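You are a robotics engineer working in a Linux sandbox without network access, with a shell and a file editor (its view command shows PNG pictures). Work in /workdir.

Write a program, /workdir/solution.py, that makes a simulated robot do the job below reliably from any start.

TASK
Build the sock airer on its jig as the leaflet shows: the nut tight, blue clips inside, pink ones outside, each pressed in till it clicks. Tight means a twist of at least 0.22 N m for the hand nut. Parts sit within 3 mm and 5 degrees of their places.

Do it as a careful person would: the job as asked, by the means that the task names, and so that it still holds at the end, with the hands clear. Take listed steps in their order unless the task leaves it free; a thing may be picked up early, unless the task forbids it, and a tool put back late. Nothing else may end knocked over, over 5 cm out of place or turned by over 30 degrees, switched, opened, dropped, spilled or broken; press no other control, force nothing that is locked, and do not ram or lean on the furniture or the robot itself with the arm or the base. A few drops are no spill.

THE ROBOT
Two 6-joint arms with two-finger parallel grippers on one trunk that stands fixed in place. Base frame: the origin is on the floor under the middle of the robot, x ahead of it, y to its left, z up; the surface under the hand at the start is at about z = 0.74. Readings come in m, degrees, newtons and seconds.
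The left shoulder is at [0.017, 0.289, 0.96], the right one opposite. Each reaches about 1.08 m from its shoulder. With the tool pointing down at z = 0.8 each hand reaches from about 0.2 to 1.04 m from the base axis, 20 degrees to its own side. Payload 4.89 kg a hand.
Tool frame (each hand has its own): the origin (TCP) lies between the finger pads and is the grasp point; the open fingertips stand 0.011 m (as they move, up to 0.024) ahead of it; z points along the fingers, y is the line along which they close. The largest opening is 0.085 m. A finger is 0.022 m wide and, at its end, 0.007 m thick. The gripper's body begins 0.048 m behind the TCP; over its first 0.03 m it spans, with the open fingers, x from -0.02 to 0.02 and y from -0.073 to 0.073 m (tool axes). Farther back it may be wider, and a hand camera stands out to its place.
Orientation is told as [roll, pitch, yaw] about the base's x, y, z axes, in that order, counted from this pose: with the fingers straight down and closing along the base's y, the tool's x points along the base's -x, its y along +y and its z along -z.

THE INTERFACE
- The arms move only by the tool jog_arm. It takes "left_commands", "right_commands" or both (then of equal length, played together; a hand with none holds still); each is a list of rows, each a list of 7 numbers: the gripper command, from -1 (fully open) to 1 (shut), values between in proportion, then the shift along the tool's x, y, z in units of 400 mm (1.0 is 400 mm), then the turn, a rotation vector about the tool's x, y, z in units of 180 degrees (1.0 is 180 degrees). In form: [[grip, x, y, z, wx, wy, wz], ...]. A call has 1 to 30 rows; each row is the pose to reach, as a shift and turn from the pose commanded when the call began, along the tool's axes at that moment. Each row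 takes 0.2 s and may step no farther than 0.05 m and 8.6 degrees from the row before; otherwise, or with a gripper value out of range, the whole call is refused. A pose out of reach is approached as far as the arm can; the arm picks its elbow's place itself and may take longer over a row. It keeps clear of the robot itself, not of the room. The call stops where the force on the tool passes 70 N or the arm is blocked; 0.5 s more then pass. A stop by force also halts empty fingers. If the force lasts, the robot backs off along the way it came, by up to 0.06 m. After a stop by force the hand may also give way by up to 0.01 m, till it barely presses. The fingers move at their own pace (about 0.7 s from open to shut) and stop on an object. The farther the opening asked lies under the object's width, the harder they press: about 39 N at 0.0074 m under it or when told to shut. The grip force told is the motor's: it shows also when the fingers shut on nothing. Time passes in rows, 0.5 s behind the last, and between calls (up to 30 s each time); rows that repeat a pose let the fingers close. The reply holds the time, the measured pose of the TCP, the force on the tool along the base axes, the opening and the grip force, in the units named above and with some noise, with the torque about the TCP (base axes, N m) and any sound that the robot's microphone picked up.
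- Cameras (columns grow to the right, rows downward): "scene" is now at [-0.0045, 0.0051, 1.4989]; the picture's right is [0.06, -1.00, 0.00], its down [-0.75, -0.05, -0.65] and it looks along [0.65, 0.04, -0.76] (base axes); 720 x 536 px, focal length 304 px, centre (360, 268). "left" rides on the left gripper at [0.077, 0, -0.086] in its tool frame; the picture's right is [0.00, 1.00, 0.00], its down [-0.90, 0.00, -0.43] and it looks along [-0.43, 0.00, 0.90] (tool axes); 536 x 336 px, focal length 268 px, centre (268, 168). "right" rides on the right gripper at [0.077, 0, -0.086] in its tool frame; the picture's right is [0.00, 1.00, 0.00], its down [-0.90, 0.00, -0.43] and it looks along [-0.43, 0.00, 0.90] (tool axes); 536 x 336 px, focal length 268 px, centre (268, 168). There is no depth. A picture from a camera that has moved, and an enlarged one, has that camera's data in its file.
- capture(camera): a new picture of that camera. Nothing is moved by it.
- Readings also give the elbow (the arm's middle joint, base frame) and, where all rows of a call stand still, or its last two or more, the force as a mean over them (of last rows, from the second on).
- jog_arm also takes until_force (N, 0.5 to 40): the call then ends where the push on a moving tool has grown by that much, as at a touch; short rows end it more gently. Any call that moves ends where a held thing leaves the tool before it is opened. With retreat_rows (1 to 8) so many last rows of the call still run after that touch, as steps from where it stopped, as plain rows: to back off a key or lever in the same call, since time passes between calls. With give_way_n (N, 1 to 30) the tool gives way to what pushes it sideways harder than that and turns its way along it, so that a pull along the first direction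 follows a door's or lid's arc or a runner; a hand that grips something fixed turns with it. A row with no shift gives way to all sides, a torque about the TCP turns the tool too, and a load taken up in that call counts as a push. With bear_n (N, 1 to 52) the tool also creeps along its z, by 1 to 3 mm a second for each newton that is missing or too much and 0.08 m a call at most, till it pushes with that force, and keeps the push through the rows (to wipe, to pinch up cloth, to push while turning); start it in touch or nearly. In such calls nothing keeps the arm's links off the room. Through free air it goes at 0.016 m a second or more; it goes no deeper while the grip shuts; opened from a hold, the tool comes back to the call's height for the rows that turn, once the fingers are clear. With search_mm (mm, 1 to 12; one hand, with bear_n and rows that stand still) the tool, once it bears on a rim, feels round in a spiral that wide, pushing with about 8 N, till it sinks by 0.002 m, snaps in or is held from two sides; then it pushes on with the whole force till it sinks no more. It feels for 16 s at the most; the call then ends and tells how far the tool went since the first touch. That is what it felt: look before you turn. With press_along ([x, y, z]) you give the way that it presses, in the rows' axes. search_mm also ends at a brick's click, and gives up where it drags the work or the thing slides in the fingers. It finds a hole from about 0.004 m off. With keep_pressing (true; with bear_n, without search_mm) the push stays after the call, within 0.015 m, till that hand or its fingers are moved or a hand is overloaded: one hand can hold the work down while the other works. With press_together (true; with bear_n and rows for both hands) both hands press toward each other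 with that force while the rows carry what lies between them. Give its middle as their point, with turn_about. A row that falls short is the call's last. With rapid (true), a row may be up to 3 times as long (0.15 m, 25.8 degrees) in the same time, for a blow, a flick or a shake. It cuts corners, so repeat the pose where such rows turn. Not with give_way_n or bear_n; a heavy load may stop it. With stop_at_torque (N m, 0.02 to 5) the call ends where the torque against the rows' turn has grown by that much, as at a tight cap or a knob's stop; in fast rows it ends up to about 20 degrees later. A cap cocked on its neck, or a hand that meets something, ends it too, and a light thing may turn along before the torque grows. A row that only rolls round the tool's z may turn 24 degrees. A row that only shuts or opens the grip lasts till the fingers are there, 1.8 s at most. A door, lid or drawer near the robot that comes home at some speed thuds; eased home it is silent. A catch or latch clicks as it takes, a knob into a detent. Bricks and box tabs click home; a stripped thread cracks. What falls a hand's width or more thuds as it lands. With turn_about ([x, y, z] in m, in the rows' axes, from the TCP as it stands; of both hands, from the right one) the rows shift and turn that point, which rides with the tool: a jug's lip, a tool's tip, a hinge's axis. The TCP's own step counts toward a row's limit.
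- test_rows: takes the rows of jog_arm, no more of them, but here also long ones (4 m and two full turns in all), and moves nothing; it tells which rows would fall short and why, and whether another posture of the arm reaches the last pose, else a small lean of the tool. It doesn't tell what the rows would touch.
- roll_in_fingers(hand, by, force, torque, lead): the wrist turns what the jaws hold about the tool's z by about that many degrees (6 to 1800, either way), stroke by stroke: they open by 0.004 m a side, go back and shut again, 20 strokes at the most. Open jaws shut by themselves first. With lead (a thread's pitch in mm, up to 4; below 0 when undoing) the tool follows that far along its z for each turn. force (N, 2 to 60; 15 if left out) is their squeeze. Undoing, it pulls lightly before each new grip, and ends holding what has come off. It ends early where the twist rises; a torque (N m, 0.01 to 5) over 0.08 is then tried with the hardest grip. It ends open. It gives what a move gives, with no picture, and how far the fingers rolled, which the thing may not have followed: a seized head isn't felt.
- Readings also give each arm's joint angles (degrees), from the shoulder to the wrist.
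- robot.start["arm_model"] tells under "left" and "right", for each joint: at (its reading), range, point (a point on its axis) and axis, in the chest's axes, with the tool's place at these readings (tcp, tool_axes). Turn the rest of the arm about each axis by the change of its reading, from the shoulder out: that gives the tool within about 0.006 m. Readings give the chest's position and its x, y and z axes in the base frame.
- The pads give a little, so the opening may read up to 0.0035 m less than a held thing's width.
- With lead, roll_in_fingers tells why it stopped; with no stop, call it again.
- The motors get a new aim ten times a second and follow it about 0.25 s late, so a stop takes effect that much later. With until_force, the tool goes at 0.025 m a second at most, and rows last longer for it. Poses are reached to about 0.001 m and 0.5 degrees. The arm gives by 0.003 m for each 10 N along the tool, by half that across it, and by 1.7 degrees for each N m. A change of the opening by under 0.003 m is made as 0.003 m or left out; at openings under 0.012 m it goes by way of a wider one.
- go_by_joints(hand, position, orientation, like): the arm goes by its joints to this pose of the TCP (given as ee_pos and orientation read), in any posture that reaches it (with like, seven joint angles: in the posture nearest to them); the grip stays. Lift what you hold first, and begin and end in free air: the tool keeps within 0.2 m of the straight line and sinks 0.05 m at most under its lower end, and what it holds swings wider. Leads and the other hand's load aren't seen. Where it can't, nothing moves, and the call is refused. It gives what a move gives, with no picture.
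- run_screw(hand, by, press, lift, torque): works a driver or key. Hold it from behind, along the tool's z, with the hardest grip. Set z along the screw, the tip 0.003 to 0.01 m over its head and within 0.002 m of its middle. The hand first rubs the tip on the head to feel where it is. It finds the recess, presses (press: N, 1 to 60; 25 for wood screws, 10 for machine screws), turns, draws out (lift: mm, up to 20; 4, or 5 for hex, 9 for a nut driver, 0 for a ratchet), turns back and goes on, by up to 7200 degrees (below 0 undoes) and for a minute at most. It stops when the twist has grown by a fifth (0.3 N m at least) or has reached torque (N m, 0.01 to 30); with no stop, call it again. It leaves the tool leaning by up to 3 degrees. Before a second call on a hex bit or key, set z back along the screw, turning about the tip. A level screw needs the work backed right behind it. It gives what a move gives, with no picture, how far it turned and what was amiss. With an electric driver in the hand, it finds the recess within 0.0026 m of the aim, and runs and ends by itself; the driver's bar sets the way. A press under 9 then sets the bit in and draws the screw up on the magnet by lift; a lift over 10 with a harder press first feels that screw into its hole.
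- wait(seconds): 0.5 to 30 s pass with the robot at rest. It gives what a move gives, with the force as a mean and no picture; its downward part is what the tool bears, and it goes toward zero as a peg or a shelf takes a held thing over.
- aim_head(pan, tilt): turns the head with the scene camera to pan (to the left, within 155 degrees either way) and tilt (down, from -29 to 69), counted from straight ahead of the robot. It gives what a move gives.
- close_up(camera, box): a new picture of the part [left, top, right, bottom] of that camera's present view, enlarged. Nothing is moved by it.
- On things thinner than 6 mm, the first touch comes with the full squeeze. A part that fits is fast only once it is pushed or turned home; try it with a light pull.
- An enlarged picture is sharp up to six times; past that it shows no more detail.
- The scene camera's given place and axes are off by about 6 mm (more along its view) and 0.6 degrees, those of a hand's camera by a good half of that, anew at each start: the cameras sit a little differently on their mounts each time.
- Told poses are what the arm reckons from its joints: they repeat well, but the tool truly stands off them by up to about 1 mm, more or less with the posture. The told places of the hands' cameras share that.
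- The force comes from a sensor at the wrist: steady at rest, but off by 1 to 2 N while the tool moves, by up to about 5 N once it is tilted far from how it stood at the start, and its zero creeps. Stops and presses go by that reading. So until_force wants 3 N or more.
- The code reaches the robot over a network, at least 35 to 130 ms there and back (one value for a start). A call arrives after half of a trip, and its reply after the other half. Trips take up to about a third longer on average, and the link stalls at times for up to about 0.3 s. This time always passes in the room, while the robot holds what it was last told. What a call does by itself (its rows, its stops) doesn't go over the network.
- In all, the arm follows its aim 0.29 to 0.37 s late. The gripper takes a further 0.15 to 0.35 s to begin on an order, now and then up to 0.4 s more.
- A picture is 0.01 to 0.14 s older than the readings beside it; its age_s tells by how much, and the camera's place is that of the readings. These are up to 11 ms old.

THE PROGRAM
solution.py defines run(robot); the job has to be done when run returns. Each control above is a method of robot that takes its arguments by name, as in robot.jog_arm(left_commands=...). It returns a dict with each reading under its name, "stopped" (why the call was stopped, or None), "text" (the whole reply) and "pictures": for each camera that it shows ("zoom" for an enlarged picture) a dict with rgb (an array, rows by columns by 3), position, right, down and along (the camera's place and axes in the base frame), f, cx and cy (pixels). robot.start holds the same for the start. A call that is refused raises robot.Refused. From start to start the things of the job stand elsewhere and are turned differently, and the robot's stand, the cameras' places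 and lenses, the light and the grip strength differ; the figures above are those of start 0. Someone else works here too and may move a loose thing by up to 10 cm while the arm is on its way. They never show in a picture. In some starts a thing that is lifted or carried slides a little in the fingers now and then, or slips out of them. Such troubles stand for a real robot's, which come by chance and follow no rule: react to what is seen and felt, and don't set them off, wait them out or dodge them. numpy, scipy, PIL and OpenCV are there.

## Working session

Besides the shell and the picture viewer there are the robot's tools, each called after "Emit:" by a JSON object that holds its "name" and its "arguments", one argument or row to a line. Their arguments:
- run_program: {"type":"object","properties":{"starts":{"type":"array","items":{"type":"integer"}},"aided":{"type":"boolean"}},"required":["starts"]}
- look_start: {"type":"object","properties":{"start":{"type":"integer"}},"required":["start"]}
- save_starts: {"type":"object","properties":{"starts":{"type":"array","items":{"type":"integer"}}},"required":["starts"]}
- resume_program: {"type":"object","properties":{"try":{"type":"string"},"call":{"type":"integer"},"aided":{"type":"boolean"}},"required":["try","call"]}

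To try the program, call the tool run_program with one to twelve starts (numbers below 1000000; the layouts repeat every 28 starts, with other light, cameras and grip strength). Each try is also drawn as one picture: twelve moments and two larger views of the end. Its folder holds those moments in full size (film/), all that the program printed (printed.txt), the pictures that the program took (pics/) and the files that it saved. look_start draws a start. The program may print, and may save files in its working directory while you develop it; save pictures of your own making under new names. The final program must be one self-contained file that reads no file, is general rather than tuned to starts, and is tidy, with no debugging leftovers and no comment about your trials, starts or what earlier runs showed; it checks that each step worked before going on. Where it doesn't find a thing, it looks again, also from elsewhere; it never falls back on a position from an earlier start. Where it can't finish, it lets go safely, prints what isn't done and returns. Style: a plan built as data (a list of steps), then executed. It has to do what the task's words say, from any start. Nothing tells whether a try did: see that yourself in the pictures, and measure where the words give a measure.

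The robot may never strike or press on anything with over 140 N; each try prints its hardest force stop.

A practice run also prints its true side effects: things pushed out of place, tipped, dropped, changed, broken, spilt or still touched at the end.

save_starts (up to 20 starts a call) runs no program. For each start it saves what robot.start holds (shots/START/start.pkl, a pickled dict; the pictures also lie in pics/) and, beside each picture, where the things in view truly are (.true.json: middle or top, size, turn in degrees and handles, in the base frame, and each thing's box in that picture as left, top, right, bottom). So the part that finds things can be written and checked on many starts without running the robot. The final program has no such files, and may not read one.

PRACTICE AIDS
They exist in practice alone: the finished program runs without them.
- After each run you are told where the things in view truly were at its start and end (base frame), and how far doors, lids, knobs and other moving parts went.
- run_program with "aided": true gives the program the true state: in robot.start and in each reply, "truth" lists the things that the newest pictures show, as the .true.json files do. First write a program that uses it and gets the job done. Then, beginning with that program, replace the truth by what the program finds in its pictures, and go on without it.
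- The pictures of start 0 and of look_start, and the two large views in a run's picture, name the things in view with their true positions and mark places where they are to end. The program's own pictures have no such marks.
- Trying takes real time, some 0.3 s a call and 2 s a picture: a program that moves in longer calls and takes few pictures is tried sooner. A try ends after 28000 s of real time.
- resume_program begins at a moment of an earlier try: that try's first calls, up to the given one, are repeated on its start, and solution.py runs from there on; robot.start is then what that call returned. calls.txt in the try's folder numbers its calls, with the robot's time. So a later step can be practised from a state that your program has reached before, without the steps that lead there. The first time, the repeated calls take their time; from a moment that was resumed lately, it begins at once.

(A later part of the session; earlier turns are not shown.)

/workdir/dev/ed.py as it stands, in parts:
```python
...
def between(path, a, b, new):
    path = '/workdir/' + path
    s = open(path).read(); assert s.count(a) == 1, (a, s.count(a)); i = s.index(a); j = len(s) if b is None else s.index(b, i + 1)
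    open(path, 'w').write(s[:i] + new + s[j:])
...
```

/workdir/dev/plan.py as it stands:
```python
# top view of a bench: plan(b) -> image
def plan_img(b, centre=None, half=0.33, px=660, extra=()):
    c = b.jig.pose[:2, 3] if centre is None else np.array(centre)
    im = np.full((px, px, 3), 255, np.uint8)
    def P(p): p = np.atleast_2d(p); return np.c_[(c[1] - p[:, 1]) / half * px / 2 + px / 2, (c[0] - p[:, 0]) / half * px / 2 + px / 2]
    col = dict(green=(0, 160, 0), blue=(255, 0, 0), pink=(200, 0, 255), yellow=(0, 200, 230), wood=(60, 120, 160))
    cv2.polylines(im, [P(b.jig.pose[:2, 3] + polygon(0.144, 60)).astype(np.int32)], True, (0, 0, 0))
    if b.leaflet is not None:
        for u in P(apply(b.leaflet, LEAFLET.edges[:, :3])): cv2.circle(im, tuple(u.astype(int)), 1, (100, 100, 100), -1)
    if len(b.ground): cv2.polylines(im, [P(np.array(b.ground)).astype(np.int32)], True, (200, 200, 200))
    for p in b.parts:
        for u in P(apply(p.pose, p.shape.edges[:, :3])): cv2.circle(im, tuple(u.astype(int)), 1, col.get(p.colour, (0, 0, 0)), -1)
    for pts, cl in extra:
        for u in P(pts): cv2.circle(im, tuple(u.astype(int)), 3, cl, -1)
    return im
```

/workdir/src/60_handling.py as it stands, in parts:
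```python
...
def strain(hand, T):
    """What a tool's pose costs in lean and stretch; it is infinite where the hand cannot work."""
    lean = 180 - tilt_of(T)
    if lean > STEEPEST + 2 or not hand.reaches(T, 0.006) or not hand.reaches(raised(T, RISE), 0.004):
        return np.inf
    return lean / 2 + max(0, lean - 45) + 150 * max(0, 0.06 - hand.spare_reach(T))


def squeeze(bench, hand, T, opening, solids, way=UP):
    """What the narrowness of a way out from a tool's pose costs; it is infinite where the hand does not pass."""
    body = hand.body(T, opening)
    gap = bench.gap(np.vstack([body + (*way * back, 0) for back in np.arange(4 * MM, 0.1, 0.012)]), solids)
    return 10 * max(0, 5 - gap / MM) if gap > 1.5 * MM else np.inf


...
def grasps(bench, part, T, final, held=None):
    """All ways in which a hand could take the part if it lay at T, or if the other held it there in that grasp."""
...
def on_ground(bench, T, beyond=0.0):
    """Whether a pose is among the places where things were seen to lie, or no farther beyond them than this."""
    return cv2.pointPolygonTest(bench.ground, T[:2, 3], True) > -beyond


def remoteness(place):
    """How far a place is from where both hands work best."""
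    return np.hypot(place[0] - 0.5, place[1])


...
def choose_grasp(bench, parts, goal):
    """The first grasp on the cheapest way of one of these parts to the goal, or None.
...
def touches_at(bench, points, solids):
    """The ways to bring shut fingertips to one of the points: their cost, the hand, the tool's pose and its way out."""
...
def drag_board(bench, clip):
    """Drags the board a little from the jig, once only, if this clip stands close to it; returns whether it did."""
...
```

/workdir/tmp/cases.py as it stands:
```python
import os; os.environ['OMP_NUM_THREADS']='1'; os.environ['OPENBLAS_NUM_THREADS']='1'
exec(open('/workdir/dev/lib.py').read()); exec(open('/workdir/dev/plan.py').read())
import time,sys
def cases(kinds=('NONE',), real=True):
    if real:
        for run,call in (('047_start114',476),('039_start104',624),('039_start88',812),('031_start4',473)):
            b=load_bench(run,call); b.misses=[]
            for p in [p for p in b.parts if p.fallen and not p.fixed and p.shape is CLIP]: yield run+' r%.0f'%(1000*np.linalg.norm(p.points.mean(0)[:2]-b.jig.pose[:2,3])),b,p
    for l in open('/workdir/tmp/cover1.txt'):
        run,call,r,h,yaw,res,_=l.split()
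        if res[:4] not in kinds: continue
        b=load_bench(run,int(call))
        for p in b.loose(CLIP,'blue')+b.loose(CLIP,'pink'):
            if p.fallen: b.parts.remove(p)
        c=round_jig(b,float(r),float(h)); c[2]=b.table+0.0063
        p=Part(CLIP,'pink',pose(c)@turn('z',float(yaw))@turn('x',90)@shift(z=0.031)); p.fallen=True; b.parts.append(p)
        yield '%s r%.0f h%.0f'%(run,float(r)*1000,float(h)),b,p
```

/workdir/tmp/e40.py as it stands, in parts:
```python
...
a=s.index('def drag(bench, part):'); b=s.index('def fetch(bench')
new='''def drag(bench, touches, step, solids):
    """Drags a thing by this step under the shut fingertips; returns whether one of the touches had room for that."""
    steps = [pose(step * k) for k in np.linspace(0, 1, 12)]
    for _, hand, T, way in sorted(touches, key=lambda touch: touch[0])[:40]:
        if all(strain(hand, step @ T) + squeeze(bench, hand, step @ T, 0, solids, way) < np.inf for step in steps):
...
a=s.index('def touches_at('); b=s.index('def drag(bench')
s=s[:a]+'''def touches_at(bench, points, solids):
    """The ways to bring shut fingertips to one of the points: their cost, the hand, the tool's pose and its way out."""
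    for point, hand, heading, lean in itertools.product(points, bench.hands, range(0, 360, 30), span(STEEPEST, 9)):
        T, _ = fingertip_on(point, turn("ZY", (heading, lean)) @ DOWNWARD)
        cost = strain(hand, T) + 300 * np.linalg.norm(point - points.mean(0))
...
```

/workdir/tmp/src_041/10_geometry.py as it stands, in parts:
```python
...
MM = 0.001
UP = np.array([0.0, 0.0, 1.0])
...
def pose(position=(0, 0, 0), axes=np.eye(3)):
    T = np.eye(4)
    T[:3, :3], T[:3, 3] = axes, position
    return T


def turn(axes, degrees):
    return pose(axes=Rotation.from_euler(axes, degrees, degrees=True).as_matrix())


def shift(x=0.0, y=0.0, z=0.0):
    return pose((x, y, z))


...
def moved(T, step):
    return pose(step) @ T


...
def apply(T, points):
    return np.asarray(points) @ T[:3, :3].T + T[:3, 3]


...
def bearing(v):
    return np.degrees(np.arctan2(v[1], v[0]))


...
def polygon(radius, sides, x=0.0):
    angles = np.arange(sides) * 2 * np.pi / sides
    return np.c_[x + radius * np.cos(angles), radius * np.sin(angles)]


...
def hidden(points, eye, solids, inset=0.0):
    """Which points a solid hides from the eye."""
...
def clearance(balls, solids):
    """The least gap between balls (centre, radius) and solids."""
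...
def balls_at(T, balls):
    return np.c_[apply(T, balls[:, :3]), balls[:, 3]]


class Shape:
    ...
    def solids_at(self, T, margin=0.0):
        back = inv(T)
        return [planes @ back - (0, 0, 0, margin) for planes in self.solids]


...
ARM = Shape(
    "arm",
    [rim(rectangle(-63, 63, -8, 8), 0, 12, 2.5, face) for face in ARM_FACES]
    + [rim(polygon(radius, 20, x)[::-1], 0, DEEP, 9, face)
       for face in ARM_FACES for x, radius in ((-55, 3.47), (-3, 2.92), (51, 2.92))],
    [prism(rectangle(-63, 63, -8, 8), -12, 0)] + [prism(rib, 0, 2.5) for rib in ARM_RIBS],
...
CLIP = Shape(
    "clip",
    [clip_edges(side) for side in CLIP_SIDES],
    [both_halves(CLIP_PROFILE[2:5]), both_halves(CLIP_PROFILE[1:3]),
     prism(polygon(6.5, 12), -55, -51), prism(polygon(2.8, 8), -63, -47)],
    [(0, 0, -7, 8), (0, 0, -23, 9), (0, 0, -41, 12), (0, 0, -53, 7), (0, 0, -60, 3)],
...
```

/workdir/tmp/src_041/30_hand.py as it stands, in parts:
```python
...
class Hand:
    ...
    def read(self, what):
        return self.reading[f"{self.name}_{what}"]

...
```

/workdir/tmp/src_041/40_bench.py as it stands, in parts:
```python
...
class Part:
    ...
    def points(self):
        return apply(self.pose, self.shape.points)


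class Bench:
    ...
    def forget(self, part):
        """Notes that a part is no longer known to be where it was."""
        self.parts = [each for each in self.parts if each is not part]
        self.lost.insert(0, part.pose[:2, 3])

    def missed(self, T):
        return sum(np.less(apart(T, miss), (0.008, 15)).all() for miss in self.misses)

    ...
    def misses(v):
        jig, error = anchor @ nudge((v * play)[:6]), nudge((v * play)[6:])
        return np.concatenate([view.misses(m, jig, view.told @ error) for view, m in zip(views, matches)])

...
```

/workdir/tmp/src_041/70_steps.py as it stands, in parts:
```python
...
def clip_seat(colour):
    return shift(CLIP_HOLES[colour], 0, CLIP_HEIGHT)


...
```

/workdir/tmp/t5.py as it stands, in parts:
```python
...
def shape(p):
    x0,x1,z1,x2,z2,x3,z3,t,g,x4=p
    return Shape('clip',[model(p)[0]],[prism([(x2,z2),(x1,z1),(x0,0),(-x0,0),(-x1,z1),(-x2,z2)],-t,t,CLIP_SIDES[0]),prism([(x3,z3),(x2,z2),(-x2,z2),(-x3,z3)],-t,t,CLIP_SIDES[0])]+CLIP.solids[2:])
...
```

```bash
cd /workdir && cat > tmp/t49.py <<'EOF'
exec(open('/workdir/tmp/cases.py').read())
want=[int(a) for a in sys.argv[1:]]
for n,(name,bench,part) in enumerate(cases()):
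    if n not in want: continue
    solids, balls = bench.solids([part]), balls_at(part.pose, part.shape.balls)
    tops = np.array([ball[:3] + UP * ball[3] for ball in balls if ball[3] > 5 * MM])
    tops = tops[~hidden(tops + UP * 4 * MM, tops[0] + UP, part.shape.solids_at(part.pose))]
    touches = list(touches_at(bench, tops, solids))
    c=bench.jig.pose[:2,3]
    print(n,name,'jig',c.round(3),'clip',part.points.mean(0).round(3),'touches',len(touches),'clear %.1f'%(clearance(balls,solids)/MM))
    for t in sorted(touches,key=lambda t:t[0])[:6]: print('   touch %.0f'%t[0],t[1].name if hasattr(t[1],'name') else '', (t[2][:3,3]).round(3), 'z',t[2][:3,2].round(2),'x',t[2][:3,0].round(2))
    lengthwise = turn("z", bearing(balls[-1] - balls[0]))[:2, :2]
    for radius in (0.025,0.06,0.1):
      for st in polygon(radius,12):
        goal=shift(*lengthwise@st)@part.pose
        step = (goal - part.pose)[:3, 3]
        room = clearance(np.vstack([balls_at(pose(step * k), balls) for k in np.linspace(0, 1, 12)[1:]]), solids)
        if room < min(2.5 * MM, clearance(balls, solids) - 3 * MM): continue
        steps = [pose(step * k) for k in np.linspace(0, 1, 12)]
        ok=sum(all(strain(hand, s @ T) + squeeze(bench, hand, s @ T, 0, solids, way) < np.inf for s in steps) for _,hand,T,way in touches)
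        g=min([x.cost for x in grasps(bench,part,goal,False)],default=np.inf)
        print('  step',(step[:2]*1000).round(),'r %.0f'%(1000*np.linalg.norm(apply(goal,CLIP.points).mean(0)[:2]-c)),'paths',ok,'grasp %.0f'%g,flush=True)
    if n>=max(want): break
EOF
(python tmp/t49.py 0 > tmp/o0.txt 2>&1 &) ; python tmp/t49.py 1 > tmp/o1.txt 2>&1; sleep 5; cat tmp/o0.txt tmp/o1.txt
```

```text
0 047_start114 r146 jig [0.776 0.05 ] clip [ 0.9   -0.027  0.749] touches 13 clear 13.3
   touch 40 right [ 0.895 -0.066  0.788] z [ 0.    0.59 -0.81] x [0.   0.81 0.59]
   touch 40 right [ 0.895 -0.066  0.788] z [ 0.    0.59 -0.81] x [-0.   -0.81 -0.59]
   touch 56 right [ 0.895 -0.077  0.782] z [ 0.    0.89 -0.45] x [0.   0.45 0.89]
   touch 59 right [ 0.895 -0.074  0.785] z [ 0.    0.81 -0.59] x [-0.   -0.59 -0.81]
   touch 59 right [ 0.895 -0.074  0.785] z [ 0.    0.81 -0.59] x [0.   0.59 0.81]
   touch 62 right [ 0.897 -0.062  0.788] z [ 0.    0.81 -0.59] x [-0.   -0.59 -0.81]
  step [25. -4.] r 169 paths 13 grasp 134
  step [23.  9.] r 162 paths 13 grasp 152
  step [16. 20.] r 151 paths 8 grasp 133
  step [ 4. 25.] r 138 paths 0 grasp inf
  step [-9. 23.] r 127 paths 0 grasp inf
  step [59. -9.] r 203 paths 8 grasp inf
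  step [56. 22.] r 188 paths 6 grasp inf
  step [37. 47.] r 164 paths 6 grasp inf
  step [ 9. 59.] r 134 paths 0 grasp inf
  step [ 99. -15.] r 241 paths 0 grasp inf
  step [93. 37.] r 221 paths 0 grasp inf
  step [62. 78.] r 186 paths 0 grasp inf
  step [15. 99.] r 141 paths 0 grasp inf
1 039_start104 r154 jig [0.675 0.1  ] clip [0.828 0.081 0.75 ] touches 5 clear 32.3
   touch 47 right [0.832 0.042 0.789] z [-0.29  0.51 -0.81] x [ 0.4  -0.7  -0.59]
   touch 47 right [0.832 0.042 0.789] z [-0.29  0.51 -0.81] x [-0.4   0.7   0.59]
   touch 72 right [0.83  0.046 0.79 ] z [-0.23  0.39 -0.89] x [-0.45  0.77  0.45]
   touch 72 right [0.83  0.046 0.79 ] z [-0.23  0.39 -0.89] x [ 0.45 -0.77 -0.45]
   touch 84 right [0.828 0.031 0.784] z [ 0.    0.89 -0.45] x [0.   0.45 0.89]
  step [  0. -25.] r 159 paths 5 grasp 82
  step [ 13. -22.] r 171 paths 3 grasp 52
  step [ 22. -12.] r 177 paths 1 grasp 52
  step [25.  0.] r 179 paths 1 grasp 55
  step [22. 13.] r 175 paths 1 grasp 57
  step [12. 22.] r 165 paths 0 grasp 89
  step [-0. 25.] r 153 paths 0 grasp inf
  step [-13.  22.] r 140 paths 0 grasp inf
  step [-22.  12.] r 131 paths 0 grasp inf
  step [-25.  -0.] r 129 paths 0 grasp inf
  step [-22. -13.] r 135 paths 0 grasp inf
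  step [-12. -22.] r 146 paths 2 grasp inf
  step [ 30. -52.] r 197 paths 1 grasp 43
  step [ 52. -30.] r 211 paths 1 grasp 69
  step [60.  1.] r 214 paths 1 grasp 108
  step [52. 30.] r 205 paths 1 grasp 98
  step [30. 52.] r 185 paths 0 grasp 45
  step [-1. 60.] r 158 paths 0 grasp 57
  step [-30.  52.] r 127 paths 0 grasp inf
  step [-52.  30.] r 101 paths 0 grasp inf
  step [-60.  -1.] r 95 paths 0 grasp inf
  step [ 87. -49.] r 250 paths 1 grasp inf
  step [100.   1.] r 254 paths 1 grasp inf
  step [86. 51.] r 241 paths 1 grasp inf
  step [49. 87.] r 213 paths 0 grasp inf
  step [ -1. 100.] r 172 paths 0 grasp 37
  step [-87.  49.] r 72 paths 0 grasp inf
```

```bash
cd /workdir && cat src/30_hand.py
```

```text
# ---------------------------------------------------------------- the robot

DOWNWARD = turn("y", 180)
CAMERA_MOUNT = pose((0.077, 0, -0.086)) @ turn("y", -25.49) @ turn("z", 90)
GAZE = np.array([-0.225, 0, 0.974])  # a line of sight, in the tool's axes, that is clear of the fingers
FULL_OPENING, FINGERTIP = 0.085, 0.0245
ROLL_LIMIT = 171
POSE_STEP, TURN_STEP = 1 * MM, 0.5  # the arm takes its aim in these steps
ROW_UNITS = (0.4, 0.4, 0.4, 180, 180, 180)


class Hand:
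    """One arm with its gripper and camera."""

    def __init__(self, robot, name):
        self.robot, self.name, self.reading = robot, name, robot.start
        self.opening, self.heard = FULL_OPENING, ""
        self.load = self.hold = None  # the part in the fingers, and its pose in the tool's axes
        self.mount, self.grey = CAMERA_MOUNT, grey_of(robot.start["pictures"][name])
        self.field = View(robot.start["pictures"][name], self.grey)
        model = robot.start["arm_model"][name]
        point, axis, tcp = np.array(model["point"]), np.array(model["axis"]), np.array(model["tcp"])
        self.shoulder = point[0] + robot.start["chest position"]
        self.upper_arm = np.linalg.norm(np.cross(point[3] - point[1], axis[1]))
        self.forearm = np.linalg.norm(np.cross(point[4] - point[3], axis[1]))
        self.tool_length = abs((tcp - point[5]) @ axis[6])
        self.wrist_length = abs((tcp - point[5]) @ axis[5])
        self.offset = (point[5] - point[0]) @ axis[1]
        self.rest = pose((0.36, 0.6 * np.sign(self.shoulder[1]), 1.08)) @ DOWNWARD

    def read(self, what):
        return self.reading[f"{self.name}_{what}"]

    @property
    def pose(self):
        return pose(self.read("ee_pos")) @ turn("xyz", self.read("orientation")) @ DOWNWARD

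    @property
    def width(self):
        return self.read("grip_width")

    @property
    def load_pose(self):
        return self.pose @ self.hold

    # Kinematics

    def wrist(self, position, pointing):
        """The wrist's two centres, the axis between them and the normal of the arm's plane."""
        outer = position - self.tool_length * pointing
        x, y, _ = outer - self.shoulder
        heading = np.arctan2(y, x) - np.arcsin(np.clip(self.offset / np.hypot(x, y), -1, 1))
        normal = np.array([-np.sin(heading), np.cos(heading), 0])
        axis = unit(np.cross(pointing, normal))
        return outer, outer - self.wrist_length * axis, axis, normal

    def roll(self, T):
        axis = self.wrist(T[:3, 3], T[:3, 2])[2]
        return np.degrees(np.arctan2(-T[:3, 1] @ axis, -T[:3, 0] @ axis))

    def posed(self, position, pointing, roll):
        axis = self.wrist(position, pointing)[2]
        return pose(position, np.c_[-axis, np.cross(axis, pointing), pointing]) @ nudge((0, 0, 0, 0, 0, -roll))

    def spare_reach(self, T):
        _, inner, _, normal = self.wrist(T[:3, 3], T[:3, 2])
        length = np.linalg.norm(inner - self.offset * normal - self.shoulder)
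        return min(self.upper_arm + self.forearm - 8 * MM - length, length - 0.2)

    def reaches(self, T, spare=0.0):
        return self.spare_reach(T) >= spare and abs(self.roll(T)) < ROLL_LIMIT - 500 * spare

    def body(self, T, width):
        """Balls that fill the fingers, the gripper, its camera and the wrist."""
        half = width / MM / 2
        side = [(x, half + 3.5, 18.5, 6) for x in (-5, 5)] + [(x, half + 7, z, 7.5) for x in (-5, 5) for z in (10, -4)]
        side += [(0, half + 17, -27, 15), (0, half + 26, -44, 16), (0, 0.4 * half + 44, -68, 19), (0, 25, -92, 22)]
        middle = [(0, 0, -70, 23), (83, 0, -99, 21), (55, 0, -114, 14), (-43, 0, -101, 26)]
        middle += [(0, 0, z, 45) for z in (-128, -165, -205)]
        balls = np.array(side + [(x, -y, z, r) for x, y, z, r in side] + middle) * MM
        outer, inner, _, normal = self.wrist(T[:3, 3], T[:3, 2])
        joints = [outer, inner] + [inner - k * self.offset * normal for k in (0.5, 1, 1.3)]
        joints += [joints[3] + k * (self.shoulder - joints[3]) for k in (0.12, 0.24)]
        return np.vstack([balls_at(T, balls), np.c_[joints, np.full(len(joints), 0.065)]])

    def solids(self, T, width):
        """What the other hand has to keep clear of."""
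        return self.blockers(T, width) + [prism(rectangle(-70, 105, -70, 70), -310, -78, T)]

    def line(self, start, goal, step):
        """Poses from start to goal, with the wrist rolling the way that its range allows."""
        rolls = self.roll(start), self.roll(goal)
        count = max(1, int(np.ceil(apart(start, goal)[0] / step)), int(abs(rolls[1] - rolls[0]) / 8))
        while True:
            path = [self.posed(start[:3, 3] * (1 - k) + goal[:3, 3] * k, unit(start[:3, 2] * (1 - k) + goal[:3, 2] * k),
                               rolls[0] * (1 - k) + rolls[1] * k) for k in np.linspace(0, 1, count + 1)]
            widest = max(apart(a, b)[1] for a, b in zip(path, path[1:]))
            if widest < 7.8 or count > 200:
                return path[1:]
            count = int(count * widest / 7.8) + 1

    # Motion

    def order(self, control, **arguments):
        """Calls one of the robot's controls and notes what was heard; returns why it stopped early, or None."""
        try:
            self.reading = control(**arguments)
        except self.robot.Refused as refusal:
            raise Trouble(f"the robot refused an order: {refusal}")
        self.heard += "".join(line for line in self.reading["text"].splitlines() if line.startswith("heard"))
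        return self.reading["stopped"]

    def play(self, path, **options):
        """Runs through the poses; returns why the arm stopped early, or None."""
        grip = float(np.clip(1 - 2 * self.opening / FULL_OPENING, -1, 1))
        for first in range(0, len(path), 30):
            rows = [[grip, *(twist(inv(self.pose) @ T) / ROW_UNITS).tolist()] for T in path[first:first + 30]]
            if self.order(self.robot.jog_arm, **{f"{self.name}_commands": rows}, **options):
                return self.reading["stopped"]
        return None

    def follow(self, path):
        stopped = self.play(path)
        distance, angle = apart(self.pose, path[-1])
        if stopped:
            raise Trouble(stopped)
        if np.linalg.norm(self.read("ft_force")) > 25:
            self.ease(path[-1])
            raise Trouble(f"the {self.name} hand has met something")
        if distance > 0.012 or angle > 3:
            raise Trouble(f"the {self.name} hand did not get where it was sent")

    def ease(self, aim):
        """Takes back the way by which something keeps the tool from its aim, so that it presses no longer."""
        self.play([moved(self.pose, (self.pose - aim)[:3, 3])] * 2)

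    def move(self, goal, step=0.02):
        if not self.reaches(goal, -4 * MM):
            raise Trouble(f"a pose is out of the {self.name} hand's reach")
        self.follow(self.line(self.pose, goal, step))

    def settle(self, goal, key=(0, 0, 0)):
        """Brings the key point (in the tool's axes) as near to its place as the arm's steps allow."""
        target = apply(goal, key)
        for _ in range(4):
            here = self.pose
            nearest = np.round(twist(goal @ inv(here))[3:] / TURN_STEP)
            options = []
            for extra in itertools.product((0, -1, 1), repeat=3):
                T = pose(here[:3, 3], nudge(np.r_[0, 0, 0, (nearest + extra) * TURN_STEP])[:3, :3] @ here[:3, :3])
                options.append(pose(np.round((target - apply(T, key)) / POSE_STEP) * POSE_STEP) @ T)

            def cost(T):
                return np.linalg.norm((apply(T, key) - target) * (1, 1, 0.3)) + 0.5 * MM * apart(T, goal)[1] ** 2

            best = min(options, key=cost)
            if cost(here) < cost(best) + 0.2 * MM:
                return
            self.move(best)

    def feel(self, way, force, step=2 * MM):
        """Shifts the tool until it meets this force, and leaves it unloaded; returns whether it met anything."""
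        count = max(1, int(np.ceil(np.linalg.norm(way) / step)))
        path = [pose(np.asarray(way) * k) @ self.pose for k in np.linspace(0, 1, min(count, 30) + 1)[1:]]
        if self.play(path, until_force=force):
            return True
        if apart(self.pose, path[-1])[0] < 3 * MM:
            return False
        self.ease(path[-1])
        return True

    def grip(self, opening):
        if opening != self.opening:
            self.opening = opening
            self.play([self.pose] * 2)

    def pause(self):
        self.order(self.robot.wait, seconds=0.5)

    # Sight

    def blockers(self, T, width):
        """Solids for the fingers and the palm."""
        half = width / MM / 2
        tip = 25.5 - 13 * (half / 42.5) ** 3
        solids = [prism(rectangle(-21, 21, -70, 70), -90, -47, T)]
        for side in (T, T @ turn("z", 180)):
            solids += [prism(rectangle(-12, 12, half - 0.7, half + 15), -20, tip, side),
                       prism(rectangle(-17, 17, min(half + 0.6, 20), half + 45), -50, tip - 39, side)]
        return solids

    def outlook(self, T):
        """A view that tells what the camera would have in sight from this pose of the tool."""
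        view = self.field.behind(self.blockers(T, self.width))
        view.camera = T @ self.mount
        return view

    def snap(self, points=None, margin=0.008):
        """A new view from the hand's camera, enlarged to these points if any are given."""
        whole = self.outlook(self.pose)
        size = np.array(whole.image.shape[1::-1], float)
        zoom = 1.0
        if points is not None:
            pixels, room = whole.project(points), margin * whole.scale(points)[:, None]
            low, high = (pixels - room).min(0).clip(0, size), (pixels + room).max(0).clip(0, size)
            zoom = min(6.0, (size / np.maximum(high - low, 1)).min())
        if zoom < 1.1:
            picture = self.robot.capture(camera=self.name)["pictures"][self.name]
        else:
            corner = ((low + high - size / zoom) / 2).clip(0, size - size / zoom)
            box = np.r_[corner, corner + size / zoom].tolist()
            picture = self.robot.close_up(camera=self.name, box=box)["pictures"]["zoom"]
        return View(picture, self.grey, whole.camera, whole.blockers)
```

```bash
cd /workdir && cat dev/ed.py && cat tmp/cover.py && cat src/70_steps.py src/80_plan.py
```

```text
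def sub(path, old, new, n=1):
    path = '/workdir/' + path
    s = open(path).read(); assert s.count(old) == n, (path, old, s.count(old)); open(path, 'w').write(s.replace(old, new))
def between(path, a, b, new):
    path = '/workdir/' + path
    s = open(path).read(); assert s.count(a) == 1, (a, s.count(a)); i = s.index(a); j = len(s) if b is None else s.index(b, i + 1)
    open(path, 'w').write(s[:i] + new + s[j:])
G, V, H, B, P, K, S = ['src/' + n for n in ('10_geometry.py', '20_vision.py', '30_hand.py', '40_bench.py', '50_parts.py', '60_handling.py', '70_steps.py')]
# coverage of lying clips near the jig
import os; os.environ['OMP_NUM_THREADS']='1'; os.environ['OPENBLAS_NUM_THREADS']='1'
exec(open('/workdir/dev/lib.py').read())
import time,sys
def drag(bench,touches,step,solids):
    steps = [pose(step * k) for k in np.linspace(0, 1, 12)]
    for c, hand, T, way in sorted(touches, key=lambda touch: touch[0])[:40]:
        if all(strain(hand, step @ T) + squeeze(bench, hand, step @ T, 0, solids, way) < np.inf for step in steps):
            return True
    return False
rng=np.random.default_rng(int(sys.argv[1]))
cases=(('039_start97',383),('039_start89',791),('039_start104',345),('039_start105',406),('039_start108',427),('039_start85',497),('039_start99',368),('039_start88',358))
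for it in range(int(sys.argv[2])):
    run,call=cases[it%len(cases)]
    b=load_bench(run,call)
    for p in b.loose(CLIP,'blue')+b.loose(CLIP,'pink'):
        if p.fallen: b.parts.remove(p)
    toward=bearing((b.loose(BOARD,'wood')[0].pose-b.jig.pose)[:3,3])
    while True:
        r,h,yaw=rng.uniform(0.10,0.2),toward+rng.normal(0,60),rng.uniform(0,360)
        c=round_jig(b,r,h); c[2]=b.table+0.0063
        T=pose(c)@turn('z',yaw)@turn('x',90)@shift(z=0.031)
        if clearance(balls_at(T,CLIP.balls),b.solids())>-2*MM: break
    p=Part(CLIP,'pink',T); p.fallen=True; b.parts.append(p); t=time.time()
    g=choose_grasp(b,[p],b.built['arm',3].pose@clip_seat('pink'))
    res='grasp%.0f'%g.cost if g else 'drag' if drag_free(b,p) else 'NONE'
    print(run,call,'%.4f %.2f %.2f'%(r,(h+180)%360-180,yaw),res,'%.0fs'%(time.time()-t),flush=True)
# ---------------------------------------------------------------- the steps

NUT_SEAT = shift(z=ARM_HEIGHT + NUT_HEIGHT)
NUT_TORQUE = 0.3  # N m, a safe margin over the 0.22 that is asked for


def arm_seat(slot):
    return SLOTS[slot] @ shift(PIN_RADIUS - PIN_HOLE, 0, ARM_HEIGHT)


def clip_seat(colour):
    return shift(CLIP_HOLES[colour], 0, CLIP_HEIGHT)


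def fit_arm(bench, slot):
    """Puts an arm on a pin of the hub."""
    seat = arm_seat(slot)
    hand, _ = fetch(bench, ARM, "green", bench.jig.pose @ seat)
    arm = hand.load
    engage(bench, hand, bench.jig, seat, PIN_HEIGHT, 7 * MM)
    release(hand)
    view = hand.snap(arm.points).behind(bench.solids([arm]))
    arm.pose, seen = fit([view], ARM, "green", bench.jig.pose @ seat, play_on(UP, 20, 10))
    if seen < 0.6 or apart(arm.pose, bench.jig.pose @ seat)[0] > 3 * MM:
        bench.forget(arm)
        raise Trouble("the arm does not lie in its place")
    arm.fixed, bench.built["arm", slot] = True, arm


def roll_nut(bench, hand, degrees):
    """Turns the nut between the fingers, lets go and measures its height; returns whether it met the torque."""
    nut, hand.load = bench.built["nut"], None
    stopped = hand.order(bench.robot.roll_in_fingers, hand=hand.name, by=degrees, lead=np.copysign(NUT_PITCH, degrees),
                         torque=NUT_TORQUE if degrees > 0 else 2 * NUT_TORQUE)
    hand.opening = hand.width
    hand.grip(NUT.width + SLACK)
    hand.move(raised(hand.pose, 0.04), 0.008)
    view = hand.snap(nut.points, 0.012)
    guess = view.best_of(NUT, "yellow", spread(bench.jig.pose @ NUT_SEAT, zs=range(-2, 16)), 1.5 * MM)
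    T, seen = fit([view], NUT, "yellow", guess, (2, 2, 5, 2, 2, 0.01), 4 * MM)
    if seen < 0.5:
        raise Trouble("the nut is not made out on the stud")
    nut.pose = T
    return "torque" in (stopped or "")


def start_nut(bench):
    """Sets the nut on the stud and gives it its first turn."""
    if "nut" not in bench.built:
        hand, way = fetch(bench, NUT, "yellow", bench.jig.pose @ NUT_SEAT)
        nut = hand.load
        engage(bench, hand, bench.jig, NUT_SEAT @ way, STUD_HEIGHT - ARM_HEIGHT, 3.5 * MM)
        nut.pose, nut.fixed, bench.built["nut"] = hand.load_pose, True, nut
        roll_nut(bench, hand, 360)


def reach_knob(bench):
    """Brings the open fingers round the knob of the nut on the stud; returns the hand."""
    foot = bench.built["nut"].pose[2, 3] - NUT.handle[2]
    place = np.r_[bench.jig.pose[:2, 3], foot + FINGERTIP + 3 * MM]
    hand = bench.nearer_hand(bench.home[:3, 3])
    over = hand.posed(place + UP * 0.04, -UP, 0)
    hand.grip(NUT.width + SLACK)
    bench.go(hand, over)
    hand.settle(over)
    hand.feel(-UP * 0.04, 5, 4 * MM)
    return hand


def tighten_nut(bench):
    """Runs the nut down on the arms until it takes the torque; one that sticks on the way is turned back."""
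    tight = any(roll_nut(bench, reach_knob(bench), 720) for _ in range(6))
    high = bench.built["nut"].pose[2, 3] - (bench.jig.pose @ NUT_SEAT)[2, 3]
    if tight and high > 2 * MM:
        roll_nut(bench, reach_knob(bench), -360)
    if not tight or high > 2 * MM:
        raise Trouble(f"the nut is {'stuck' if tight else 'loose'}, {high / MM:.0f} mm over the arms")


def measure_arm(bench, hand, slot):
    """Measures a built-in arm, and with it its clips; returns the view, or None if the arm is not made out."""
    arm, *clips = (bench.built[kind, slot] for kind in ("arm", *CLIP_HOLES) if (kind, slot) in bench.built)
    whole = hand.snap(np.vstack([part.points for part in (arm, *clips)]), 0.012)
    view = whole.behind(bench.solids([arm, bench.jig], 1 * MM))
    guess = view.best_of(ARM, "green", [bench.swung(arm.pose, angle) for angle in span(5, 0.25)], 1 * MM)
    T, seen = fit([view], ARM, "green", guess, KNOWN)
    if seen < 0.4:
        return None
    arm.pose = T
    for clip in clips:
        clip.pose = arm.pose @ clip_seat(clip.colour)
    return whole


def survey(bench):
    """Measures all arms from one place, above them or else to a side; returns a view of each."""
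    hand, points = bench.nearer_hand(bench.home[:3, 3]), np.vstack([part.points for part in bench.built.values()])
    for pointing in [-UP] + [leaning(15, heading) for heading in range(0, 360, 90)]:
        bench.go(hand, bench.viewpoint(hand, points, 0.44, pointing=pointing))
        hand.grip(FULL_OPENING)
        views = [measure_arm(bench, hand, slot) for slot in range(6)]
        if all(views):
            return views
    raise Trouble("an arm is not made out on the jig")


def clicked(hand):
    return "snap" in hand.heard or "click" in hand.heard


def press_till_click(hand, depth):
    for force in (24, 32, 40):
        if not clicked(hand):
            hand.feel(-UP * depth, force, 1 * MM)


def press_home(bench, clip):
    """Pushes on a clip with the shut fingertips, which can bear harder than a grip."""
    hand = bench.grasp.hand
    over, lowest = fingertip_on(clip.pose[:3, 3] + UP * 0.006, clip.pose @ inv(bench.grasp.hold))
    bench.go(hand, raised(over, 0.006))
    hand.grip(0)
    hand.settle(over, lowest)
    press_till_click(hand, 0.06)
    hand.move(raised(over, 0.01))
    if not clicked(hand):
        raise Trouble(f"the {clip} does not click")


def fit_clip(bench, colour, slot):
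    """Sets a clip in its hole and presses it till it clicks."""
    arm, seat = bench.built["arm", slot], clip_seat(colour)
    if (colour, slot) not in bench.built:
        hand, way = fetch(bench, CLIP, colour, arm.pose @ seat)
        clip, hand.heard = hand.load, ""
        engage(bench, hand, arm, seat @ way, CLIP_STUD, 5 * MM)
        press_till_click(hand, 0.028)
        release(hand)
        clip.pose = arm.pose @ seat @ way
        if not clicked(hand) and not confirm(bench, hand, clip):
            raise Trouble(f"the {clip} does not stand in its hole")
        clip.fixed, bench.built[colour, slot] = True, clip
    if not clicked(bench.grasp.hand):
        press_home(bench, bench.built[colour, slot])


def skews(bench):
    """How far each pink clip stands beside its place, midway between where the hub and the jig would have it."""
    survey(bench)
    view = bench.nearer_hand(bench.home[:3, 3]).snap(bench.jig.points, 0).behind(bench.solids([bench.jig], 1 * MM))
    hub, seen = fit([view], JIG, None, bench.home, play_on(UP, 2, 2))
    hub = hub if seen > 0.4 else bench.home
    hub = hub @ turn("z", bearing((inv(hub) @ bench.home)[:3, 0]) / 2)
    return np.array([(inv(hub @ SLOTS[slot]) @ bench.built["pink", slot].pose)[1, 3] for slot in range(6)])


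def push_aside(bench, clip, distance):
    """Pushes a built-in clip along its y with one of the open fingers, which swings its arm on the pin."""
    grasp = min(grasps(bench, clip, clip.pose, True), key=cost_of, default=None)
    if not grasp:
        raise Trouble(f"no hand gets at a {clip}")
    hand = grasp.hand
    hand.grip(grasp.width + SLACK)
    bench.go(hand, raised(grasp.tool, RISE))
    T, seen = locate(hand.snap(clip.points).behind(bench.solids([clip])), CLIP, clip.colour, clip.pose)
    around = pose((T if seen > 0.45 else clip.pose)[:3, 3], clip.pose[:3, :3]) @ inv(grasp.hold)
    hand.settle(raised(around, RISE))
    if not hand.feel(-UP * (RISE - 6 * MM), 5, 3 * MM):
        step = clip.pose[:3, 1] * (distance + np.copysign(hand.width - CLIP.width, distance) / 2)
        hand.settle(moved(around, step + UP * 6 * MM), (0, 0, 0.015))
        hand.move(raised(around, 6 * MM))
    hand.move(raised(around, RISE), 0.008)


def straighten(bench):
    """The hub has some play in the jig, so the nut leaves the arms askew on their pins: eases them into line."""
    for limit in np.linspace(1, 2, 16) * MM:
        slot, offset = max(enumerate(skews(bench)), key=lambda skew: abs(skew[1]))
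        if abs(offset) < limit:
            return
        push_aside(bench, bench.built["pink", slot], -offset)
    raise Trouble("the arms stay askew")


def check_clips(bench):
    """Looks whether each hole has its clip."""
    views = survey(bench)
    for colour, (slot, view) in itertools.product(CLIP_HOLES, enumerate(views)):
        clip = bench.built[colour, slot]
        in_sight = view.behind(bench.solids([clip], 3 * MM)).shows(apply(clip.pose, CLIP_HEAD)).all()
        if in_sight and not stands_at(view, colour, clip.pose):
            raise Trouble(f"a {clip} is not seen in its place")
# ---------------------------------------------------------------- the plan

PLAN = (
    [("find the jig", find_jig)]
    + [(f"calibrate the {side} camera", calibrate, side) for side in ("left", "right")]
    + [("measure the leaflet", measure_leaflet), ("find the parts", find_parts), ("find the jig's posts", find_posts)]
    + [(f"fit arm {slot + 1}", fit_arm, slot) for slot in range(6)]
    + [("start the nut", start_nut), ("tighten the nut", tighten_nut), ("measure the arms", survey)]
    + [(f"fit {colour} clip {slot + 1}", fit_clip, colour, slot) for colour in ("blue", "pink") for slot in range(6)]
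    + [("straighten the arms", straighten), ("check the clips", check_clips)]
)
ATTEMPTS = 8


def recover(bench):
    """After a trouble: notes a part that a hand has lost, and puts aside one that it still holds."""
    for hand in bench.hands:
        hand.pause()
        if hand.load and holds(hand):
            put_aside(bench, hand)
        if hand.load:
            hand.load.pose = (hand.load.pose + hand.load_pose) / 2
            bench.forget(hand.load)
            hand.load = None


def attempt(bench, name, action, *arguments):
    """Tries a step once; returns whether it worked."""
    try:
        action(bench, *arguments)
    except Trouble as trouble:
        print(f"{name}: {trouble}")
        return False
    return True


def clear_hands(bench):
    for hand in bench.hands:
        bench.park(hand)


def run(robot):
    bench = Bench(robot)
    for number, step in enumerate(PLAN):
        for _ in range(ATTEMPTS):
            if attempt(bench, *step):
                break
            any(attempt(bench, "free the hands", recover) for _ in range(ATTEMPTS))
        else:
            attempt(bench, "clear the hands", clear_hands)
            print("Not done:", ", ".join(step[0] for step in PLAN[number:]))
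            return
    attempt(bench, "clear the hands", clear_hands)
    print("The airer is built.")
```

```bash
cd /workdir && cp -r src tmp/src_047 2>/dev/null; cat > tmp/e48.py <<'EOF'
exec(open('/workdir/dev/ed.py').read())
between(K,'def drag_free(bench, part):','def drag_board(bench, clip):','''def awkwardness(bench, part, T):
    """How hard a part would be to take if it lay at T; where no hand can, it counts how far in under the jig it is."""
    cost = min(map(cost_of, grasps(bench, part, T, False)), default=np.inf)
    inward = max(0, 0.2 - np.linalg.norm((apply(T, part.shape.points).mean(0) - bench.jig.pose[:3, 3])[:2]))
    return np.clip(cost, 40, 200 + inward / MM) + 200 * remoteness(T[:3, 3])


def drag_free(bench, part):
    """Drags a lying part to a less awkward place; returns whether there was a way to."""
    solids, balls = bench.solids([part]), balls_at(part.pose, part.shape.balls)
    tops = np.array([ball[:3] + UP * ball[3] for ball in balls if ball[3] > 5 * MM])
    tops = tops[~hidden(tops + UP * 4 * MM, tops[0] + UP, part.shape.solids_at(part.pose))]
    touches, options = list(touches_at(bench, tops, solids)), []
    for length, angle in itertools.product((0.025, 0.045, 0.07, 0.1) if touches else (), range(0, 360, 30)):
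        step = turn("z", bearing(balls[-1] - balls[0]) + angle)[:3, 0] * length
        goal = moved(part.pose, step)
        room = clearance(np.vstack([balls_at(pose(step * k), balls) for k in np.linspace(0, 1, 12)[1:]]), solids)
        if (room >= min(2.5 * MM, clearance(balls, solids) - 3 * MM)
                and on_ground(bench, goal, 0.04 if part.shape is ARM else 0.3)):
            options.append((awkwardness(bench, part, goal) + 400 * length + 40 * bench.missed(goal), step, goal))
    for _, step, goal in sorted(options, key=lambda option: option[0]):
        if drag(bench, touches, step, solids):
            part.pose = goal
            bench.forget(part)
            bench.misses.append(goal)
            return True
    return False


''')
EOF
python tmp/e48.py; cat > tmp/t50.py <<'EOF'
exec(open('/workdir/tmp/cases.py').read())
def drag(bench,touches,step,solids):
    steps = [pose(step * k) for k in np.linspace(0, 1, 12)]
    for c, hand, T, way in sorted(touches, key=lambda touch: touch[0])[:40]:
        if all(strain(hand, step @ T) + squeeze(bench, hand, step @ T, 0, solids, way) < np.inf for step in steps):
            return True
    return False
want=[int(a) for a in sys.argv[1:]]
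for n,(name,b,p) in enumerate(cases()):
    if n not in want: continue
    b.forget=lambda part: None
    goal=b.built['arm',3].pose@clip_seat('pink')
    for k in range(4):
        t=time.time()
        g=choose_grasp(b,[p],goal)
        if g: print(n,name,'grasp %.0f'%g.cost,'handover' if g.for_other else 'final' if g.final else 'rest',flush=True); break
        old=p.pose
        if not drag_free(b,p): print(n,name,'NONE'); break
        print(n,name,'drag',((p.pose-old)[:2,3]*1000).round(),'r %.0f'%(1000*np.linalg.norm(p.points.mean(0)[:2]-b.jig.pose[:2,3])),'%.0fs'%(time.time()-t),flush=True)
    if n>=max(want): break
EOF
(python tmp/t50.py 0 3 9 > tmp/o0.txt 2>&1 &) ; python tmp/t50.py 1 7 24 > tmp/o1.txt 2>&1; sleep 20; cat tmp/o0.txt tmp/o1.txt; grep -n "def missed" -A8 src/40_bench.py; grep -n "def forget" -A14 src/40_bench.py
```

```text
0 047_start114 r146 drag [16. 20.] r 151 7s
0 047_start114 r146 drag [  9. -23.] r 169 10s
0 047_start114 r146 drag [ 4. 25.] r 163 7s
0 047_start114 r146 drag [ 4. 25.] r 159 10s
3 031_start4 r138 drag [95. 32.] r 194 48s
3 031_start4 r138 grasp 52 rest
9 039_start99 r125 h-83 NONE
1 039_start104 r154 drag [  0. -45.] r 166 55s
1 039_start104 r154 grasp 73 rest
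7 039_start89 r115 h-75 drag [  5. -45.] r 153 62s
7 039_start89 r115 h-75 drag [ 26. -36.] r 194 58s
7 039_start89 r115 h-75 grasp 90 handover
24 039_start89 r171 h-4 drag [ 26. -37.] r 192 59s
24 039_start89 r171 h-4 drag [ 14. -21.] r 212 43s
24 039_start89 r171 h-4 grasp 45 rest
52:    def missed(self, T):
53-        return sum(np.less(apart(T, miss), (0.008, 15)).all() for miss in self.misses)
54-
55-    def solids(self, without=(), margin=0.0):
56-        """Everything that stands on the table, but for these parts and those in a hand."""
57-        skipped = [*without, *(hand.load for hand in self.hands)]
58-        solids = [] if self.leaflet is None else LEAFLET.solids_at(self.leaflet, self.doubt)
59-        return solids + [s for p in self.parts if p not in skipped for s in p.shape.solids_at(p.pose, margin)]
60-
47:    def forget(self, part):
48-        """Notes that a part is no longer known to be where it was."""
49-        self.parts = [each for each in self.parts if each is not part]
50-        self.lost.insert(0, part.pose[:2, 3])
51-
52-    def missed(self, T):
53-        return sum(np.less(apart(T, miss), (0.008, 15)).all() for miss in self.misses)
54-
55-    def solids(self, without=(), margin=0.0):
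56-        """Everything that stands on the table, but for these parts and those in a hand."""
57-        skipped = [*without, *(hand.load for hand in self.hands)]
58-        solids = [] if self.leaflet is None else LEAFLET.solids_at(self.leaflet, self.doubt)
59-        return solids + [s for p in self.parts if p not in skipped for s in p.shape.solids_at(p.pose, margin)]
60-
61-    def swung(self, T, angle):
```

```bash
cd /workdir && grep -n "rests" src/*.py; cat > tmp/t51.py <<'EOF'
exec(open('/workdir/tmp/cases.py').read())
name,b,p=next(cases())
print(p.pose.round(3), b.table, list(b.built))
for st in ((16,20),(25,-4),(23,9)):
    T=shift(st[0]*MM,st[1]*MM)@p.pose
    gs=sorted(grasps(b,p,T,False),key=cost_of)
    for g in gs[:5]: print(st,'%.0f'%g.cost,g.hand.name,'w %.1f'%(g.width/MM),'z',g.tool[:3,2].round(2),'y',g.tool[:3,1].round(2), g.hold[:3,3].round(3))
print([ (x.shape.name,x.colour,x.pose[:2,3].round(3)) for x in b.parts if not x.fixed])
cv2.imwrite('/workdir/tmp/a.png',plan_img(b,px=700,half=0.35))
EOF
python tmp/t51.py; grep -n "CLIP = " -B12 -A10 src/10_geometry.py
```

```text
src/10_geometry.py:166:                 symmetry=360, rests=()):
src/10_geometry.py:176:        self.rests = rests                   # groups of sides that may be up while it is righted, the best first
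src/10_geometry.py:220:    rests=(SIDES_UP[1:3], SIDES_UP[3:]))
src/10_geometry.py:261:    rests=(SIDES_UP[1:5],))
src/60_handling.py:119:    return [table_places(bench, part, sides) for sides in part.shape.rests]
[[-0.765  0.627  0.144  0.903]
 [ 0.219  0.043  0.975 -0.008]
 [ 0.605  0.778 -0.17   0.746]
 [ 0.     0.     0.     1.   ]] 0.7395996371582493 [('arm', 0), ('arm', 1), ('arm', 2), ('arm', 3), ('arm', 4), ('arm', 5), 'nut', ('blue', 0), ('blue', 1), ('blue', 2), ('blue', 3), ('blue', 4), ('blue', 5), ('pink', 0), ('pink', 1), ('pink', 2), ('pink', 3), ('pink', 4)]
(16, 20) 133 right w 20.8 z [-0.12  0.87 -0.47] y [ 0.77 -0.22 -0.61] [ 0.011 -0.     0.064]
(16, 20) 140 right w 20.8 z [-0.12  0.87 -0.47] y [ 0.77 -0.22 -0.61] [ 0.008 -0.     0.058]
(16, 20) 151 right w 20.8 z [-0.06  0.91 -0.4 ] y [ 0.77 -0.22 -0.61] [ 0.006 -0.     0.065]
(25, -4) 152 right w 20.8 z [-0.06  0.91 -0.4 ] y [ 0.77 -0.22 -0.61] [ 0.006 -0.     0.065]
(23, 9) 134 right w 20.8 z [-0.12  0.87 -0.47] y [ 0.77 -0.22 -0.61] [ 0.011 -0.     0.064]
(23, 9) 152 right w 20.8 z [-0.06  0.91 -0.4 ] y [ 0.77 -0.22 -0.61] [ 0.006 -0.     0.065]
[('board', 'wood', array([ 0.886, -0.187])), ('clip', 'pink', array([ 0.903, -0.008]))]
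242-    walls = [(b[1] - a[1], a[0] - b[0], 0) for a, b in zip(CLIP_PROFILE, CLIP_PROFILE[1:])] + [(-1, 0, 0)]
243-    edges = []
244-    for a, b, wall, next_wall in zip(CLIP_PROFILE, CLIP_PROFILE[1:], walls, walls[1:]):
245-        edges += [edge((*a, z), (*b, z), (0, 0, z), wall, 0, 1.0, side) for z in (-6, 6)]
246-        edges += [edge((*b, -5), (*b, 5), wall, next_wall, 0, 0.6, side)] if np.cross(wall, next_wall)[2] > 0 else []
247-    return np.vstack(edges)
248-
249-
250-def both_halves(profile):
251-    return prism(np.vstack([profile, profile[::-1] * (-1, 1)]), -6, 6, CLIP_SIDES[0])
252-
253-
254:CLIP = Shape(
255-    "clip",
256-    [clip_edges(side) for side in CLIP_SIDES],
257-    [both_halves(CLIP_PROFILE[2:5]), both_halves(CLIP_PROFILE[1:3]),
258-     prism(polygon(6.5, 12), -55, -51), prism(polygon(2.8, 8), -63, -47)],
259-    [(0, 0, -7, 8), (0, 0, -23, 9), (0, 0, -41, 12), (0, 0, -53, 7), (0, 0, -60, 3)],
260-    key=(0, 0, -63), handle=(13.2, 12, 47), grips=(0, -4, 4, -16, 16, -23, 23), lean=36, symmetry=180,
261-    rests=(SIDES_UP[1:5],))
262-
263-# The board in which the clips stand. Origin: the middle of its top.
264-BOARD_HEIGHT, BOARD_HALVES = 15 * MM, (72 * MM, 90 * MM)
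```

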